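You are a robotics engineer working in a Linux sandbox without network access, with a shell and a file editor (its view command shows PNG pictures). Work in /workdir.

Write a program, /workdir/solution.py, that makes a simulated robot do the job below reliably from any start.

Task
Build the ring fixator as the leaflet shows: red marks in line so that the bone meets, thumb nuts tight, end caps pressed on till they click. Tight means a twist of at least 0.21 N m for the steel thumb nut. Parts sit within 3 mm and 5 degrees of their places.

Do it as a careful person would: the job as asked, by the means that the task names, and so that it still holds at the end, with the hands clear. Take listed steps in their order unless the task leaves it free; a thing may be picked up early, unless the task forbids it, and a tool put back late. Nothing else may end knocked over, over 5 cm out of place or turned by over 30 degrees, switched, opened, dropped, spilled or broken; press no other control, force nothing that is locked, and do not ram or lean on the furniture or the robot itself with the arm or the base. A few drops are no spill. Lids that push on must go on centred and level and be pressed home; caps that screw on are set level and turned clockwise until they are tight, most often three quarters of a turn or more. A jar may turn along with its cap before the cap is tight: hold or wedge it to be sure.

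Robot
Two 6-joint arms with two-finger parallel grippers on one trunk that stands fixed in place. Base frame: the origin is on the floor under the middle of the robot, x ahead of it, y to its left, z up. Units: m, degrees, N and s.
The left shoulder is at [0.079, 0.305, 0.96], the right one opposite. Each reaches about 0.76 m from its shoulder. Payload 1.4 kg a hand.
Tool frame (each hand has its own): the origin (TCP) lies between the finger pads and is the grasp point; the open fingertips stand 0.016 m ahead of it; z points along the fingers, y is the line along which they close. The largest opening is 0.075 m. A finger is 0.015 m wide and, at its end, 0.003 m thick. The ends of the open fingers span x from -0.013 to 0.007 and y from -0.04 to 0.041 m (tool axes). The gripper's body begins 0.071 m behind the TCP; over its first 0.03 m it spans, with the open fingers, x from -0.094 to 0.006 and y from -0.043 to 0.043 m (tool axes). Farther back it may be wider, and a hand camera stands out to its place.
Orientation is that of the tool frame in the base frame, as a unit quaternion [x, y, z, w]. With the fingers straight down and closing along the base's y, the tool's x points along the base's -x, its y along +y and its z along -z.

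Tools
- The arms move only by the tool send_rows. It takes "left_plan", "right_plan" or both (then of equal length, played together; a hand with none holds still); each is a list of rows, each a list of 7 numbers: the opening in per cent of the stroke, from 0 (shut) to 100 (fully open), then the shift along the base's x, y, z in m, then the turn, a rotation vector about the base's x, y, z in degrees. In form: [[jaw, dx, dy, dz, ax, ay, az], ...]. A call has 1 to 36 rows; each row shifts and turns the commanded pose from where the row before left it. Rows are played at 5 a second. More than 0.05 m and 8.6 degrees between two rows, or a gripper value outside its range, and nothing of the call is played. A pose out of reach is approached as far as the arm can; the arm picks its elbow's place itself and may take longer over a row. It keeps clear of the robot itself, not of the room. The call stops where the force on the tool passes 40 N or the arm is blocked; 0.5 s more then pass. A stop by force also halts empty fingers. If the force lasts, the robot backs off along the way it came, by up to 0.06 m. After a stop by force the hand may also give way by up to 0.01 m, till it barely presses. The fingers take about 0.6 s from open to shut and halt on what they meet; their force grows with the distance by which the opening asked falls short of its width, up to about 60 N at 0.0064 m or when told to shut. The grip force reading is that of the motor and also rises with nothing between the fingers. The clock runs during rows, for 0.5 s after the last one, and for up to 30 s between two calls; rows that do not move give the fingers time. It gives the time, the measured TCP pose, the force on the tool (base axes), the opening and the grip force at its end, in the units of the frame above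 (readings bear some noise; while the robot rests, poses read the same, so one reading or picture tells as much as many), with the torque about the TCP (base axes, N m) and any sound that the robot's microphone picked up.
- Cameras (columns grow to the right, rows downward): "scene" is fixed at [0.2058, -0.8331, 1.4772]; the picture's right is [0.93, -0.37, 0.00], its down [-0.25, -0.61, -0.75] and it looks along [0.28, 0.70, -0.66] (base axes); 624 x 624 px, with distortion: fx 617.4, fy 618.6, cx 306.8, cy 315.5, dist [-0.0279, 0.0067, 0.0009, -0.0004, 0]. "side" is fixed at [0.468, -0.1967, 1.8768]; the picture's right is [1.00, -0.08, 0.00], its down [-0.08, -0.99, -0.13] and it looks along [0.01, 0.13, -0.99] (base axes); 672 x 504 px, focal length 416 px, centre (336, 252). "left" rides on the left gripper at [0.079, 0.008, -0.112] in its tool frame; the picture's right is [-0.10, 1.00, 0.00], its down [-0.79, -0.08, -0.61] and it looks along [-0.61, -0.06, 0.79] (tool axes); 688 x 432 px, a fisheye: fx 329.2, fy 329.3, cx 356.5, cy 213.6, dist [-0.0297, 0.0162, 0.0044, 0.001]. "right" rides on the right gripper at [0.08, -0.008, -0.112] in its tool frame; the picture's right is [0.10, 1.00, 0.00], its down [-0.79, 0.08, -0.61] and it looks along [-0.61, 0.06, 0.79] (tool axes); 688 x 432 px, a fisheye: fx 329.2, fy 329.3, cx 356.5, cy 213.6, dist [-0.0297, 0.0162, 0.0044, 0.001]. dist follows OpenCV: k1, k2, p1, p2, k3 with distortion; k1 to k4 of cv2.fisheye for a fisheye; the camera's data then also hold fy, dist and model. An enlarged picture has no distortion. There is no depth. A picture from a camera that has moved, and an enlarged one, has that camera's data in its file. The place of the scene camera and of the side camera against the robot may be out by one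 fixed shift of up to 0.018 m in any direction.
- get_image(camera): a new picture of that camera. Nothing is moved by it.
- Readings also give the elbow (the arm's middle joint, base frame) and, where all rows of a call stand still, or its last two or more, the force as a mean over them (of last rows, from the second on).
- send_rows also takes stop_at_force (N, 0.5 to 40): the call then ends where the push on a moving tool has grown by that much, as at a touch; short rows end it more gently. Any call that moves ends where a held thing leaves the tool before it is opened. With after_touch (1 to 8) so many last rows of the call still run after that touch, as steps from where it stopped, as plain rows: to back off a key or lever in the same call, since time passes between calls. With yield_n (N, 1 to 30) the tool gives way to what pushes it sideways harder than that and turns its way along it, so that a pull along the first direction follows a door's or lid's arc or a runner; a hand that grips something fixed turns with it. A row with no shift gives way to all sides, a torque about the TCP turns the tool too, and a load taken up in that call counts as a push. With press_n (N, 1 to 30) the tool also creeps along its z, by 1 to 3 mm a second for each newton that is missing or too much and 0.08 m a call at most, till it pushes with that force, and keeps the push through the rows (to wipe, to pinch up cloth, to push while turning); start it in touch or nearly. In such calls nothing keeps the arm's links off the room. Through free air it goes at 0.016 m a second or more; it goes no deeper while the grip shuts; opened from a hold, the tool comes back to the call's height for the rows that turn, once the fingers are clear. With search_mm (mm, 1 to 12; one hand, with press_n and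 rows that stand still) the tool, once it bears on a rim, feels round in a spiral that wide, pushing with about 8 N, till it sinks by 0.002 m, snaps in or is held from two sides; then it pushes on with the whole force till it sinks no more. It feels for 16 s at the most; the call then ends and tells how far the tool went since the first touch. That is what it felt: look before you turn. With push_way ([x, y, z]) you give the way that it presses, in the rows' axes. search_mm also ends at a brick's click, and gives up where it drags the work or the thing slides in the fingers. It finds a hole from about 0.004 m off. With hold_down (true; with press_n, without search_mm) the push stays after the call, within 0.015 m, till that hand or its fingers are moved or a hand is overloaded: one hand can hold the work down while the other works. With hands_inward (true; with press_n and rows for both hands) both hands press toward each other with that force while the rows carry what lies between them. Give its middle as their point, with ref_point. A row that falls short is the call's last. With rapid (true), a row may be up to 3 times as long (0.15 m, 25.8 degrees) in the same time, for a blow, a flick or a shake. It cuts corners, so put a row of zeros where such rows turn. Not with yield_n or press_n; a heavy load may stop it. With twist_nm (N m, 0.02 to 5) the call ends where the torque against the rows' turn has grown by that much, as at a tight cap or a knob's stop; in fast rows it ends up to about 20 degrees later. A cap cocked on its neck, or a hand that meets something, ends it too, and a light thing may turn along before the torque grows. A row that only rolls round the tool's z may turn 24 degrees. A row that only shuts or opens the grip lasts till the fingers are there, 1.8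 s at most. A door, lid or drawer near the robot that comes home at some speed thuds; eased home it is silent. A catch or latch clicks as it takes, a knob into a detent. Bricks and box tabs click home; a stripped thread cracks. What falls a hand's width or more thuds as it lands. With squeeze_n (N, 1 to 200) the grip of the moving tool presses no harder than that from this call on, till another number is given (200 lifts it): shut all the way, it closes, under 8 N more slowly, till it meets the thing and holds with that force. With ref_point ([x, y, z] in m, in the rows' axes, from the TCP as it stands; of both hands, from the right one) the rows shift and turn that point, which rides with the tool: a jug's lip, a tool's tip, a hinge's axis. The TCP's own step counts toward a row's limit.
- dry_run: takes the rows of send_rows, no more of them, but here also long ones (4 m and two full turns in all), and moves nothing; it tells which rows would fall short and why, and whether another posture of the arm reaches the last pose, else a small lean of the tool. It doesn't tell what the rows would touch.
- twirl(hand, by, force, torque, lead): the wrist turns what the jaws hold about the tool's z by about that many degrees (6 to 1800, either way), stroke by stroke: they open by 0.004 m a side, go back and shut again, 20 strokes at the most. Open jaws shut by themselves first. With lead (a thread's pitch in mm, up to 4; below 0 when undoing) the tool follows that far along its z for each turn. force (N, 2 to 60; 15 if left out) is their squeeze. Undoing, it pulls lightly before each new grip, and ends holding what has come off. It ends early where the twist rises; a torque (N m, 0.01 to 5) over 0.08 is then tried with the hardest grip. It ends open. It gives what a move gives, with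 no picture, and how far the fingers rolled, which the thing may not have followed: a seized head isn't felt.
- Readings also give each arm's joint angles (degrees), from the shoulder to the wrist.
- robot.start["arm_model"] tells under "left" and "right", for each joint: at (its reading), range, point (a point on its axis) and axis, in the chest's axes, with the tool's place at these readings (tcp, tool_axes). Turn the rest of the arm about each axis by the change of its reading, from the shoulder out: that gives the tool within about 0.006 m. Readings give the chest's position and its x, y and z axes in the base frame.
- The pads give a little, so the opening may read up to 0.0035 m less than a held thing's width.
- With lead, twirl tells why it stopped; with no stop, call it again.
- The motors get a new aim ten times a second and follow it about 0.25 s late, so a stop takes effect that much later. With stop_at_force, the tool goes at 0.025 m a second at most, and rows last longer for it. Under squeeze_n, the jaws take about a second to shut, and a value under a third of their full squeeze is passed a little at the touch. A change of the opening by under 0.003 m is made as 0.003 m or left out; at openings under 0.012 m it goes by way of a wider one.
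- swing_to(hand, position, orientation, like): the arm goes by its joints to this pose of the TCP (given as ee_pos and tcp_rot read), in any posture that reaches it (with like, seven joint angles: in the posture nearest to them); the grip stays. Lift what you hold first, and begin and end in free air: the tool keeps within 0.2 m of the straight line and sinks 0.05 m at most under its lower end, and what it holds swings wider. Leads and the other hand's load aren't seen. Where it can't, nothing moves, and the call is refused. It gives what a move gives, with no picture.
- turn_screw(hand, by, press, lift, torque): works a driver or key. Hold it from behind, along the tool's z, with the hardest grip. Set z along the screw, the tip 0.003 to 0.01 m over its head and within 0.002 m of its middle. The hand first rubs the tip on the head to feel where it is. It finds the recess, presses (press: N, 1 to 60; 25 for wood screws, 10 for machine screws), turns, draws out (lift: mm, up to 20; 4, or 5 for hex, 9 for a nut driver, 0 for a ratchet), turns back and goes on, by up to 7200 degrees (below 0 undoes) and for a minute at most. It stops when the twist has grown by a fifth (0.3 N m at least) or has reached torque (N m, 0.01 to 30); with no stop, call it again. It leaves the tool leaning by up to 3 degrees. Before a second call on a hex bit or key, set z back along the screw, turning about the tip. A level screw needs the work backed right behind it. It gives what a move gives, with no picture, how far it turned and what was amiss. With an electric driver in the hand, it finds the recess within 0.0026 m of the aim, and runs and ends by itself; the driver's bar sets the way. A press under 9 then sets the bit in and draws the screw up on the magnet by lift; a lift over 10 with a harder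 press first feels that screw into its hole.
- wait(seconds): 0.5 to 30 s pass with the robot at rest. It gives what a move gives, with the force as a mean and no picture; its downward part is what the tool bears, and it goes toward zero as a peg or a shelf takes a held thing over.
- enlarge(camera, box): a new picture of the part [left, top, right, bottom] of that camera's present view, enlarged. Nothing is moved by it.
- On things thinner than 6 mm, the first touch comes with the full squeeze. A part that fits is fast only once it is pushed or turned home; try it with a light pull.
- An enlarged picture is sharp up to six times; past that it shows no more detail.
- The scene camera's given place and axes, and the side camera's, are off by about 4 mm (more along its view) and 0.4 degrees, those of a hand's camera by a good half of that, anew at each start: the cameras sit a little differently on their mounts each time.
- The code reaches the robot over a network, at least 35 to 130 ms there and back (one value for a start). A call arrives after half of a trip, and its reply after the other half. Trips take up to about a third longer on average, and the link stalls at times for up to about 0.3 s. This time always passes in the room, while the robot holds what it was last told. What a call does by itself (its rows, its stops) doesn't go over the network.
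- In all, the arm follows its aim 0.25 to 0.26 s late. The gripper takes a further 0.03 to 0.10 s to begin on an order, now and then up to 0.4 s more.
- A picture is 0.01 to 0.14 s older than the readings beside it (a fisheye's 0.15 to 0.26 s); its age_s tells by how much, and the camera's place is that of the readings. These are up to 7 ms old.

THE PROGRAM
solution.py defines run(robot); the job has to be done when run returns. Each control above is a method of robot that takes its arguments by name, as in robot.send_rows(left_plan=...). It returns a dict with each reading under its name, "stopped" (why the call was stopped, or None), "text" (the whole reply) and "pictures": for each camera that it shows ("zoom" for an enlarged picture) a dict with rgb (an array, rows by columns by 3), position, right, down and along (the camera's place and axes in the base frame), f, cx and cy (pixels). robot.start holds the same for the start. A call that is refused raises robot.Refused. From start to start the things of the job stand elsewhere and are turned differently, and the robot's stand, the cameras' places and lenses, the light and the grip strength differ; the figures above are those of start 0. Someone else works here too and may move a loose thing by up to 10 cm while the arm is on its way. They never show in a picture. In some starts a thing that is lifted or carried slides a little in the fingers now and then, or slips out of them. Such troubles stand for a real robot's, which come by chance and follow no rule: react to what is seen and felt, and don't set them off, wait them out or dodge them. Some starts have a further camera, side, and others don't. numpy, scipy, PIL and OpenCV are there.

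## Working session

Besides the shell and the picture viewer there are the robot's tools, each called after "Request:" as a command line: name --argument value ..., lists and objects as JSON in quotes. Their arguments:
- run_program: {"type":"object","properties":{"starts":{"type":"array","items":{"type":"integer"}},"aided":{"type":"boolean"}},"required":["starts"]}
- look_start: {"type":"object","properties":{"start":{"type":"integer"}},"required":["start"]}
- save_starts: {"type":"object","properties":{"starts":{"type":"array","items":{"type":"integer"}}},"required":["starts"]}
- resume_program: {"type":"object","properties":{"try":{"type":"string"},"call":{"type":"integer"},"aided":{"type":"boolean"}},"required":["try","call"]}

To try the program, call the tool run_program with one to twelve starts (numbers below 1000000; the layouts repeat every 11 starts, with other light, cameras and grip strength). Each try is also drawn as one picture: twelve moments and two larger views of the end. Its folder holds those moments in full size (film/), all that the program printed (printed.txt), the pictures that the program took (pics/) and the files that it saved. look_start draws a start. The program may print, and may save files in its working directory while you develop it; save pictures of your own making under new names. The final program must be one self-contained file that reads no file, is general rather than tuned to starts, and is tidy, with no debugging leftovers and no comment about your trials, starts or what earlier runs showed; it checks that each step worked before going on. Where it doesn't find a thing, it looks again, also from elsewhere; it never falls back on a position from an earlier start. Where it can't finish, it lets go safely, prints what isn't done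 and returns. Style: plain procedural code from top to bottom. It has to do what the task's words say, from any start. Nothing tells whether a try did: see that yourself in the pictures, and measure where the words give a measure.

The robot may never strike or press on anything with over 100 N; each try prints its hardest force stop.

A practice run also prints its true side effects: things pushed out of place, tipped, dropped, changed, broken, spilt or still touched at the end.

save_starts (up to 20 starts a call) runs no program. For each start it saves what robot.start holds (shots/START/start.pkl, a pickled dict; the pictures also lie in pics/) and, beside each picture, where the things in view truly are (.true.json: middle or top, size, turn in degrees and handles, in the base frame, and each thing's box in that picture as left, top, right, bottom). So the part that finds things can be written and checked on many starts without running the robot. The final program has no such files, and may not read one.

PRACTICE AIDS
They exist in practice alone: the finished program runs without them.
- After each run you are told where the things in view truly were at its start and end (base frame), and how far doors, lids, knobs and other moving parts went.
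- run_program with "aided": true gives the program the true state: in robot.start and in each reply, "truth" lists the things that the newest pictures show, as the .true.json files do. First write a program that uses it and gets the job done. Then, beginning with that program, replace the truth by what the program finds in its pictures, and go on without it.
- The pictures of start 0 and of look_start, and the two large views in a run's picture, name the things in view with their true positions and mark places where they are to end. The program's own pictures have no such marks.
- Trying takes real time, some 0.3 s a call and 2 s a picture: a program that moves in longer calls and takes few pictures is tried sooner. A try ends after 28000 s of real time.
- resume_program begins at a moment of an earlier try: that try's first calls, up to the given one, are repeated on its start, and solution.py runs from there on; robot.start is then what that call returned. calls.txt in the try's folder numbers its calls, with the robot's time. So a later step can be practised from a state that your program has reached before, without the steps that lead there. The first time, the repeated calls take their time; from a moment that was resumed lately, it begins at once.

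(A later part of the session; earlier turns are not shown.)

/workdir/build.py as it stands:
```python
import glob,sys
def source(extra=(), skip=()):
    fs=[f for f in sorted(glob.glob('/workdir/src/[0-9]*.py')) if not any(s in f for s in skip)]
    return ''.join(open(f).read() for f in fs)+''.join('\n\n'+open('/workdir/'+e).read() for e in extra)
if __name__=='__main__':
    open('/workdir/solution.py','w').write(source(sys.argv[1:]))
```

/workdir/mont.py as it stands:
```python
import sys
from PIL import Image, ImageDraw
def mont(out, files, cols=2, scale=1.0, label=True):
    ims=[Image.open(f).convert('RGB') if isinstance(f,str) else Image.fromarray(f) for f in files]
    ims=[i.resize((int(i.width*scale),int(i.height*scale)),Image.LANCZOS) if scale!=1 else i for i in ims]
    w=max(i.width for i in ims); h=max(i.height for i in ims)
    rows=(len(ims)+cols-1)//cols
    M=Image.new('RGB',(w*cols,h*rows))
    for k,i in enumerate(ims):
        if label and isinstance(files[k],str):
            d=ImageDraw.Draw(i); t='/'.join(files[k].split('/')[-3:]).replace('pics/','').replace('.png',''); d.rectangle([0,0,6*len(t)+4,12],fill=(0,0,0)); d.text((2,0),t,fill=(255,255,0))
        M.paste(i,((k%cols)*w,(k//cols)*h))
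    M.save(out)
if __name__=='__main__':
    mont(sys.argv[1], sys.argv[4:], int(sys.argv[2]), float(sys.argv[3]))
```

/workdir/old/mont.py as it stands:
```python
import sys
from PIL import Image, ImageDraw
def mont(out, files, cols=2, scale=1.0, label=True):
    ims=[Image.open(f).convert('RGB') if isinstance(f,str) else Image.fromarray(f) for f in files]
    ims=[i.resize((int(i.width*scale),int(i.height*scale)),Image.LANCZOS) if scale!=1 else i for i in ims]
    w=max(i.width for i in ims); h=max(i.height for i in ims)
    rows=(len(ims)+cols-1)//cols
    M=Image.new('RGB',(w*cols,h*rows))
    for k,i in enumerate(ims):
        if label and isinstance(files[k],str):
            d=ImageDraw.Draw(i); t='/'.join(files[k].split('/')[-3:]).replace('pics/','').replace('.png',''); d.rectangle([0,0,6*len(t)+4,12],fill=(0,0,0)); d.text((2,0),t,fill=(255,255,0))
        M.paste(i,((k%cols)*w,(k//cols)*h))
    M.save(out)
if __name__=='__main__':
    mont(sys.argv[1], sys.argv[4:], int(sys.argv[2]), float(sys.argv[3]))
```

View /workdir/runs/033_start93/film.png

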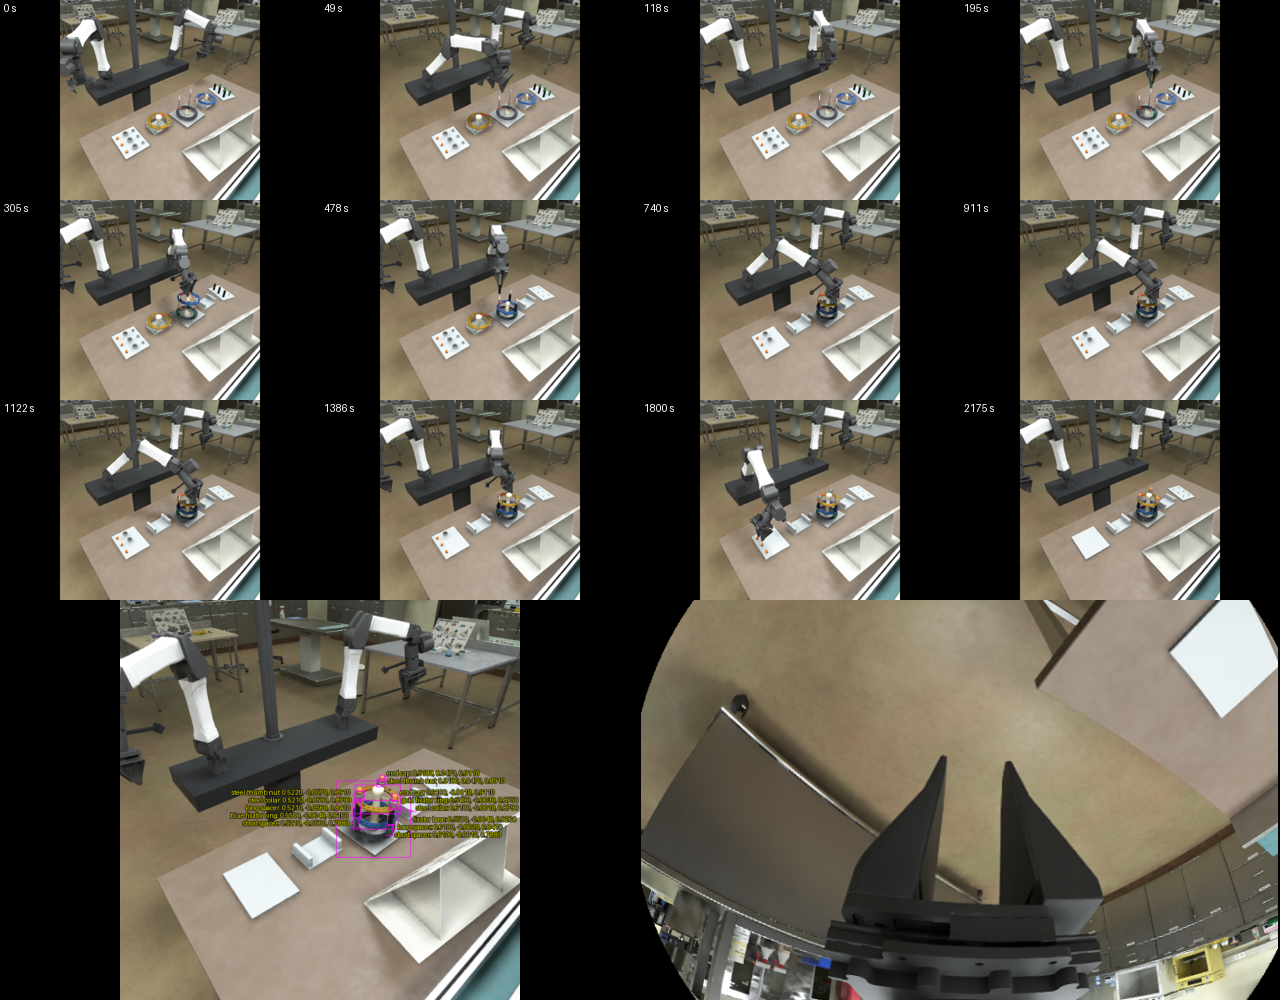

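```bash
cd /workdir && awk -F'[][ ]' '$2>=1150' runs/033_start93/trace.txt | cut -c1-220 | head -120
```

```text
[1151 1792s]  frame 0.65 [-1.5 -0.3 -0.2]
[1152 1792s]  height 0.93 -0.1 colour 1.00
[1152 1792s] checkpoint end_cap0
[1152 1792s] pick end cap right [ 0.4822 -0.4724  0.749 ] tilt/pick/place/drop/cost [ 45. -90.  27.   0.  -0.]
[1154 1800s]  locate 0.98 [0.6 0.2 0.8] colour 1.00
[1159 1810s]  unsettled [2.  0.8 1.2] [ 0.02  0.41 -0.24  0.04 -0.05  0.19]
[1160 1810s]  locate 1.0 [ 0.4  0.1 -0.5] colour 1.00
[1165 1818s]  picked F [-0.2 -0.3 -1. ] Tq [ 0.   -0.01 -0.02] op 12.9
[1166 1820s] STOPPED: stopped in row 5 (right hand): the held thing left the tool; the commanded pose is now the measured one
[1166 1820s] !! Mishap in play: the part has slipped out of the fingers
[1166 1820s] >> recover
[1166 1820s] >> empty_hands
[1169 1823s] >> look_again
[1171 1827s] spot [ 0.4822 -0.4724  0.761 ] [('end cap', 0.98), ('end cap', 0.88)]
[1173 1832s] spot [ 0.4822 -0.4724  0.761 ] [('end cap', 0.97), ('end cap', 0.83), ('end cap', 0.74)]
[1173 1832s] surveyed True [('end cap', [0.427, -0.469, 0.749]), ('end cap', [0.536, -0.475, 0.765]), ('end cap', [0.479, -0.48, 0.753])]
[1173 1832s] pick end cap right [ 0.4272 -0.4692  0.749 ] tilt/pick/place/drop/cost [ 45. -93.  27.   0.  -0.]
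[1175 1838s]  locate 0.98 [1.2 0.8 0.7] colour 1.00
[1179 1844s]  locate 0.99 [-0.  -0.5  0.2] colour 1.00
[1181 1847s]  picked F [-1.2 -0.3 -0.1] Tq [-0.01  0.02  0.  ] op 12.9
[1183 1852s]  hold 1.0 [ 0.3  0.1 -0.5] mm [-0.4  0.3  0. ] deg op 12.9
[1186 1856s]  hold 1.0 [-0.  -0.1 -0.1] mm [-0.  0.  0.] deg op 12.9
[1187 1856s]  frame 0.52 [-0.9 -0.8 -0.4]
[1191 1863s]  hold 0.98 [-0.  0.  0.] mm [-0.1  0.1  0. ] deg op 12.9
[1192 1863s]  frame 0.54 [-0.8 -0.6 -0.5]
[1192 1863s]  lined up [-0.2 -0.   5.6] mm [-0.5 -0.1  0.1] deg
[1193 1865s]  hole True rubs 0 [-1.8 -0.2 -6.5]
[1194 1867s]  slid [-0.6 -0.5 -9.1] of 9.0 F [1.1 1.2 1.8] Tq [0.   0.02 0.01] op 12.9
[1198 1871s] HEARD: snap
[1199 1874s]  cap True force 14 [ -1.    0.3 -10.9] F [-2.8 -1.2 -0.3] Tq [-0.04  0.02  0.04] op 12.9
[1204 1879s]  frame 0.57 [-1.8 -0.3 -0.2]
[1205 1879s]  height 0.95 0.2 colour 1.00
[1205 1879s] checkpoint end_cap1
[1205 1879s] pick end cap right [ 0.4786 -0.4798  0.7532] tilt/pick/place/drop/cost [  50. -120.   -3.    0.    2.]
[1207 1886s]  locate 0.95 [-2.2  1.   3.6] colour 0.54
[1211 1892s]  locate 0.99 [0.6 0.9 0.2] colour 0.54
[1213 1894s]  picked F [-0.7  0.8 -1.5] Tq [-0.04  0.    0.  ] op 12.5
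[1215 1900s]  hold 0.97 [ 0.2 -1.1  1. ] mm [-0.5 -1.6 -0. ] deg op 12.5
[1219 1907s]  hold 0.97 [0.1 0.1 0. ] mm [ 0.  -0.1  0. ] deg op 12.5
[1220 1907s]  frame 0.71 [-1.4  0.2 -0. ]
[1223 1911s]  hold 1.0 [-0. -0. -0.] mm [-0. -0.  0.] deg op 12.5
[1224 1911s]  frame 0.69 [-1.6  0.3 -0.9]
[1224 1911s]  lined up [-0.5 -0.4  4.7] mm [-0.2  0.1 -0.1] deg
[1225 1913s]  hole True rubs 0 [-0.7 -0.1 -5.8]
[1226 1915s]  slid [ 0.4  0.2 -9.1] of 9.0 F [0.4 0.  1.3] Tq [-0.01  0.04  0.01] op 12.5
[1230 1919s] HEARD: snap
[1231 1922s]  cap True force 14 [  0.8   0.3 -10. ] F [0.3 0.3 0.4] Tq [0.06 0.04 0.05] op 12.5
[1236 1927s]  frame 0.67 [-1.6 -0.1  0.3]
[1237 1927s]  height 0.95 -0.1 colour 0.92
[1237 1927s] checkpoint end_cap2
[1237 1927s] >> way_to_stand None
[1237 1927s] >> way_to_clear end cap right lean 180 tilt 145 pick 84 place 60 drop 0 cost -2.7 goal [0.356 0.153 0.753] lean 110
[1237 1927s] pick end cap right [ 0.5357 -0.4753  0.765 ] tilt/pick/place/drop/cost [145.  84.  60.   0.  -3.]
[1239 1939s]  locate 0.83 [ 1.3 -1.3 -1.5] colour 0.50
[1244 1949s]  unsettled [-0.3  0.5  1.7] [ 0.05  0.36 -0.07 -0.14  0.08 -0.16]
[1245 1949s]  locate 0.79 [ 0.9  1.8 -0.1] colour 0.50
[1248 1954s]  picked F [ 0.2 -0.6 -1.9] Tq [ 0.   -0.02 -0.03] op 12.9
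[1248 1954s] >> set_down
[1250 1961s]  hold 0.82 [-0.5  0.4 -0. ] mm [-3.7 -2.8  0.2] deg op 12.9
[1256 1970s]  slid [-0.8 -1.6 -2.4] of 4.0 F [-1.9 -1.   5.6] Tq [ 0.    0.01 -0.01] op 12.9
[1259 1974s] >> way_to_stand None
[1259 1974s] >> way_to_clear end cap left lean 110 tilt 80 pick 60 place 90 drop 0 cost -2.8 goal [0.4   0.312 0.748] lean 90
[1259 1974s] pick end cap left [0.3554 0.1519 0.7503] tilt/pick/place/drop/cost [80. 60. 90.  0. -3.]
[1262 1993s]  locate 0.57 [-3.4  1.2  0.2] colour 0.96
[1267 2002s] !! Unseen in locate: the end cap is not where it was
[1267 2002s]  locate 0.43 [0. 0. 0.] colour 0.96
[1269 2004s]  picked F [ 0.2  0.9 -1.2] Tq [ 0.01 -0.05 -0.02] op 11.9
[1269 2004s] >> set_down
[1271 2009s]  hold 0.65 [-0.   1.1  0.1] mm [15.2  1.7 -0. ] deg op 11.9
[1273 2013s]  unsettled [1.  0.5 1.3] [-0.05  0.43 -0.13 -0.04  0.48 -0.05]
[1277 2019s]  slid [-0.3 -1.3 -0. ] of 4.0 F [-0.5  0.1  5.5] Tq [-0.03 -0.01  0.01] op 11.9
[1280 2022s] pick end cap left [0.3997 0.3107 0.748 ] tilt/pick/place/drop/cost [ 60.  90. -87.   0.  -2.]
[1282 2026s]  locate 0.85 [-0.9  1.5  0.1] colour 0.96
[1285 2030s]  locate 0.88 [ 0.  -0.2  1. ] colour 0.96
[1287 2033s]  picked F [ 0.3  0.7 -1.9] Tq [ 0.   -0.03 -0.03] op 11.9
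[1289 2040s]  hold 0.76 [-0.1 -0.1 -0.4] mm [-0.1  0.9  0. ] deg op 11.9
[1292 2044s]  hold 0.78 [ 0.  -0.1  0. ] mm [ 0.3 -0.   0. ] deg op 11.9
[1293 2044s]  frame 0.59 [-1.4 -0.4 -0.6]
[1293 2044s]  lined up [-0.8 -0.2  4. ] mm [ 0.2 -0.2 -0.2] deg
[1297 2051s]  hole False rubs 3 [-3.9 -5.8  1.3]
[1300 2054s]  hold 0.8 [ 0.  -0.1  0. ] mm [ 0.2 -0.1 -0. ] deg op 11.9
[1303 2058s]  hold 0.66 [-0.1 -0.5 -0.3] mm [-1.9  1.7 -0.1] deg op 11.9
[1304 2058s]  frame 0.6 [-0.9 -0.5 -0.5]
[1307 2065s]  unsettled [ 0.7  0.5 -0.6] [-0.08  0.27 -0.09  0.07 -0.18 -0.18]
[1308 2065s]  hold 0.81 [ 5.3 -2.3  2.9] mm [1.4 0.3 0. ] deg op 11.9
[1309 2065s]  frame 0.55 [-1.5 -0.  -0.8]
[1311 2067s]  hold 0.87 [6.5 4.8 2.1] mm [ 0.8 -1.2  0. ] deg op 11.9
[1312 2067s]  frame 0.56 [-1.7 -0.3 -1.3]
[1314 2070s]  hold 0.77 [10.6 -2.7  2.7] mm [ 1.1 -0.7  0. ] deg op 11.9
[1315 2070s]  frame 0.63 [-0.8 -0.  -1. ]
[1315 2070s] !! Mishap in line_up: the end cap cannot be brought over its place
[1315 2070s] >> recover
[1315 2070s] >> empty_hands
[1315 2070s] >> put_aside
[1315 2070s] >> set_down
[1317 2078s] !! Unseen in check_hold: the end cap does not show in the fingers
[1317 2078s]  hold 0.24 [0. 0. 0.] mm [0. 0. 0.] deg op 11.9
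[1322 2086s]  slid [-0.   0.3  2.4] of 4.0 F [-0.5  1.3  5.8] Tq [-0.02  0.01  0.01] op 11.9
[1327 2097s]  frame 0.66 [-0.3  0.6  0.4]
[1328 2097s]  height 0.22 None colour 0.00
[1330 2099s]  frame 0.68 [-0.8 -0.5  0.8]
[1331 2099s]  height 0.13 None colour 0.00
[1333 2102s]  frame 0.65 [-0.8  0.7 -0. ]
[1334 2102s]  height 0.17 None colour 0.00
[1336 2106s]  frame 0.65 [-1.6 -0.   1. ]
[1337 2106s]  height 0.26 None colour 0.00
[1339 2110s]  frame 0.66 [-0.5  0.7  0.2]
[1340 2110s]  height 0.17 None colour 0.00
[1340 2110s] >> look_again
[1342 2113s] spot [0.3988 0.3121 0.761 ] [('end cap', 0.49)]
[1344 2118s] spot [0.3988 0.3121 0.761 ] [('end cap', 0.82)]
[1344 2118s] surveyed True [('end cap', [0.374, 0.316, 0.754])]
[1344 2118s] pick end cap left [0.374  0.3156 0.7536] tilt/pick/place/drop/cost [ 55. -90. -60.   0.  -2.]
[1346 2126s]  locate 0.9 [ 0.5  2.7 -4.5] colour 0.54
[1351 2135s]  locate 0.97 [ 0.6 -0.9 -0.7] colour 0.96
[1354 2139s]  picked F [-0.4  0.8  0.4] Tq [ 0.02 -0.01 -0.03] op 12.5
[1356 2144s]  hold 0.94 [0.1 2.  0.2] mm [-0.7 -0.2  0. ] deg op 12.5
[1360 2150s]  hold 0.95 [ 0.  -0.2 -0. ] mm [-0.1 -0.2 -0. ] deg op 12.5
[1361 2150s]  frame 0.66 [-2.1 -0.2 -0.1]
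[1363 2152s]  hold 0.98 [ 0. -0. -0.] mm [ 0. -0. -0.] deg op 12.5
```

```bash
cd /workdir && awk -F'[][ ]' '$2>=935' runs/033_start94/trace.txt | cut -c1-220 | head -60; cat show.py; cat d.py | head -60
```

```text
[935 1512s]  frame 0.66 [-1.3  0.3  0.1]
[937 1515s]  hold 0.98 [-0.   0.1  0. ] mm [-0.  0. -0.] deg op 13.0
[938 1515s]  frame 0.65 [-1.3  0.1 -0.1]
[938 1515s]  lined up [-0.1  0.4  3.7] mm [-0.1  0.4 -0.1] deg
[940 1518s]  hole True rubs 1 [ 0.5  0.7 -9.7]
[940 1518s]  slid [ 0.5  0.7 -9.7] of 9.0 F [ 0.5 -0.3  1.8] Tq [ 0.01 -0.04  0.  ] op 13.0
[943 1522s] HEARD: snap
[944 1524s]  cap True force 11 [  0.9  -0.2 -10.7] F [-1.   0.6  0.6] Tq [-0.05  0.02  0.03] op 12.9
[949 1529s]  frame 0.66 [-1.   0.6  0.2]
[950 1529s]  height 0.99 0.0 colour 1.00
[950 1529s] checkpoint end_cap2
[950 1529s] pick end cap right [ 0.4697 -0.2432  0.7465] tilt/pick/place/drop/cost [ 50. -51.  51.   0.   0.]
[953 1538s] !! Unseen in locate: the end cap is not where it was
[953 1538s]  locate 0.26 [0. 0. 0.] colour 0.00
[953 1538s] >> recover
[953 1538s] >> empty_hands
[953 1538s] >> look_again
[955 1543s] spot [ 0.4697 -0.2432  0.7585] [('end cap', 0.92)]
[957 1547s] spot [ 0.4697 -0.2432  0.7585] [('end cap', 0.92)]
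[957 1547s] surveyed True [('end cap', [0.447, -0.16, 0.747])]
[957 1547s] pick end cap left [ 0.4469 -0.1605  0.7465] tilt/pick/place/drop/cost [ 35. -51. -54.   0.  -2.]
[960 1560s]  locate 0.97 [-0.7  0.5  2.4] colour 1.00
[965 1568s]  locate 0.98 [-0.6 -0.5  0.4] colour 1.00
[967 1571s]  picked F [-1.2  1.9 -0.1] Tq [-0.01 -0.03  0.02] op 13.0
[969 1575s]  hold 1.0 [-0.7  0.8  0.2] mm [-0.2  0.1  0. ] deg op 13.0
[972 1579s]  hold 0.97 [ 0. -0.  0.] mm [-0.  -0.1 -0. ] deg op 13.0
[973 1579s]  frame 0.65 [-1.  -0.1  0.4]
[975 1581s]  hold 1.0 [ 0. -0. -0.] mm [0.1 0.  0. ] deg op 13.0
[976 1581s]  frame 0.65 [-1.1 -0.4  0.3]
[978 1584s]  hold 0.98 [0. 0. 0.] mm [ 0. -0.  0.] deg op 13.0
[979 1584s]  frame 0.62 [-1.1 -0.4  0.2]
[979 1584s]  lined up [-0.6 -0.   3.1] mm [0.1 0.  0.1] deg
[981 1587s]  hole True rubs 1 [ 0.4  1.1 -9.8]
[981 1587s]  slid [ 0.4  1.1 -9.8] of 9.0 F [-0.3 -0.4  0. ] Tq [ 0.01  0.02 -0.03] op 13.0
[986 1593s] HEARD: snap
[987 1595s]  cap True force 17 [  0.2  -0.8 -11. ] F [-0.2  1.5  2.5] Tq [-0.01  0.01  0.  ] op 13.0
[992 1600s]  frame 0.67 [-1.5 -0.2  0. ]
[993 1600s]  height 0.97 0.1 colour 1.00
from d import *
import sys
ims=[]
for f in sys.argv[3:]:
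    pic,job,ex=lp(f); im=pic['rgb'].copy()
    for u,v in ex.get('uv',[]): cv2.circle(im,(int(round(u*16)),int(round(v*16))),14,(255,0,255),-1,cv2.LINE_AA,4)
    cv2.putText(im,f[5:-4]+' %.2f'%ex.get('share',0),(4,16),0,0.6,(255,255,0),2,cv2.LINE_AA); ims.append(im)
grid(ims,int(sys.argv[1]),scale=float(sys.argv[2]))
import build as B_,pickle,json,glob,time,os
exec(compile(B_.source(),'all.py','exec')); open('/workdir/all.py','w').write(B_.source())
from mont import mont
from PIL import Image
np.set_printoptions(precision=4, suppress=True, linewidth=200)
def load(f): return pickle.load(open(f,'rb'))
class Fake: pass
KIND={'short spacer':'short spacer','long spacer':'long spacer','blue fixator ring':'blue ring','gold fixator ring':'gold ring','steel collar':'collar','steel thumb nut':'thumb nut','end cap':'end cap'}
def truth_things(tr):
    out=[]; base=None
    for t in tr:
        c=np.array(t['centre'])
        if t['name']=='fixator base': base=upright([c[0],c[1],t['foot_top_z'][0]],(t['yaw']+90)*DEG); continue
        if t['name'] not in KIND: continue
        k=KIND[t['name']]; z=t['foot_top_z'][0]+PARTS[k]['hang']
        out.append(dict(kind=k,pose=upright([c[0],c[1],z],(t['yaw']+90)*DEG),placed=False,rod=None))
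    for k in ('thumb nut','end cap'):
        L=[t for t in out if t['kind']==k]; C=[t for t in out if t['kind']=='collar']
        if len(L)==2 and len(C)==3: out.append(dict(kind=k,pose=shifted(L[1]['pose'],C[2]['pose'][:3,3]-C[1]['pose'][:3,3]),placed=False,rod=None))
    return base,out
def truth_job(s):
    r=Fake(); r.start=load('shots/%d/start.pkl'%s); job=new_job(r); best=[]
    for f in glob.glob('shots/%d/pics/*.true.json'%s):
        t=json.load(open(f))['things']
        if len(t)>len(best): best=t
    job['base'],job['things']=truth_things(best); job['table']=0.74
    job['stands']=[t['pose'].copy() for t in job['things'] if 'ring' in t['kind']]
    return job
def lp(f):
    pic,job,extra=load(f)
    if 'png' in pic: pic['rgb']=cv2.imdecode(pic['png'],-1); pic['covered']=cv2.imdecode(pic['cov'],-1)
    pic['soft']=cv2.GaussianBlur(np.sqrt(pic['rgb'].astype(np.float32)/255+0.02),(0,0),0.8)
    return pic,job,extra
def draw(pic,T,edges,im=None,col=(255,0,255),k=1):
    im=cv2.resize(pic['rgb'],None,fx=k,fy=k,interpolation=cv2.INTER_CUBIC) if im is None else im
    X,uv,n=image_edges(pic,inv(pic['pose'])@T,edges)
    for u,v in uv: cv2.circle(im,(int(round(((u+.5)*k-.5)*16)),int(round(((v+.5)*k-.5)*16))),14,col,-1,cv2.LINE_AA,4)
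    return im
def outline(pic,im=None):
    im=pic['rgb'].copy() if im is None else im
    cv2.drawContours(im,cv2.findContours(pic['covered'],cv2.RETR_LIST,cv2.CHAIN_APPROX_NONE)[0],-1,(0,255,255),1); return im
def grid(ims,cols,f='tmp/m.png',scale=1):
    h=max(i.shape[0] for i in ims); w=max(i.shape[1] for i in ims); rows=-(-len(ims)//cols)
    o=np.zeros((rows*h,cols*w,3),np.uint8)
    for k,i in enumerate(ims): o[k//cols*h:k//cols*h+i.shape[0],k%cols*w:k%cols*w+i.shape[1]]=i
    if scale!=1: o=cv2.resize(o,None,fx=scale,fy=scale,interpolation=cv2.INTER_AREA)
    Image.fromarray(o).save(f)
def unsoft(v): return np.uint8(np.clip(v**2-0.02,0,1)*255)
class Replay:
    """Plays a try's replies back, whatever is asked."""
    Refused=KeyError
    def __init__(s,run):
        s.run=run; s.log=load(run+'/log.pkl'); s.i=0
        s.files=sorted(f for f in glob.glob(run+'/pics/*.png') if not os.path.basename(f).startswith('000')); s.k=0
        s.start=load(run+'/start.pkl') if os.path.exists(run+'/start.pkl') else None
    def pic(s,f):
        p={k:(np.array(v) if isinstance(v,list) else v) for k,v in json.load(open(f[:-4]+'.json')).items()}
        p['rgb']=np.array(Image.open(f).convert('RGB')); return p
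    def __getattr__(s,name):
        def call(**kw):
```

```bash
cd /workdir && ls runs/033_start93/p_11[67]* runs/033_start93/p_12[34]*; python3 show.py 3 0.8 runs/033_start93/p_1171_spot.pkl runs/033_start93/p_1173_spot.pkl runs/033_start93/p_1239_locate.pkl runs/033_start93/p_1245_locate.pkl runs/033_start93/p_1250_hold.pkl runs/033_start93/p_1289_hold.pkl
```

```text
runs/033_start93/p_1160_locate.pkl
runs/033_start93/p_1171_spot.pkl
runs/033_start93/p_1173_spot.pkl
runs/033_start93/p_1175_locate.pkl
runs/033_start93/p_1179_locate.pkl
runs/033_start93/p_1236_frame.pkl
runs/033_start93/p_1237_height.pkl
runs/033_start93/p_1239_locate.pkl
runs/033_start93/p_1245_locate.pkl
```

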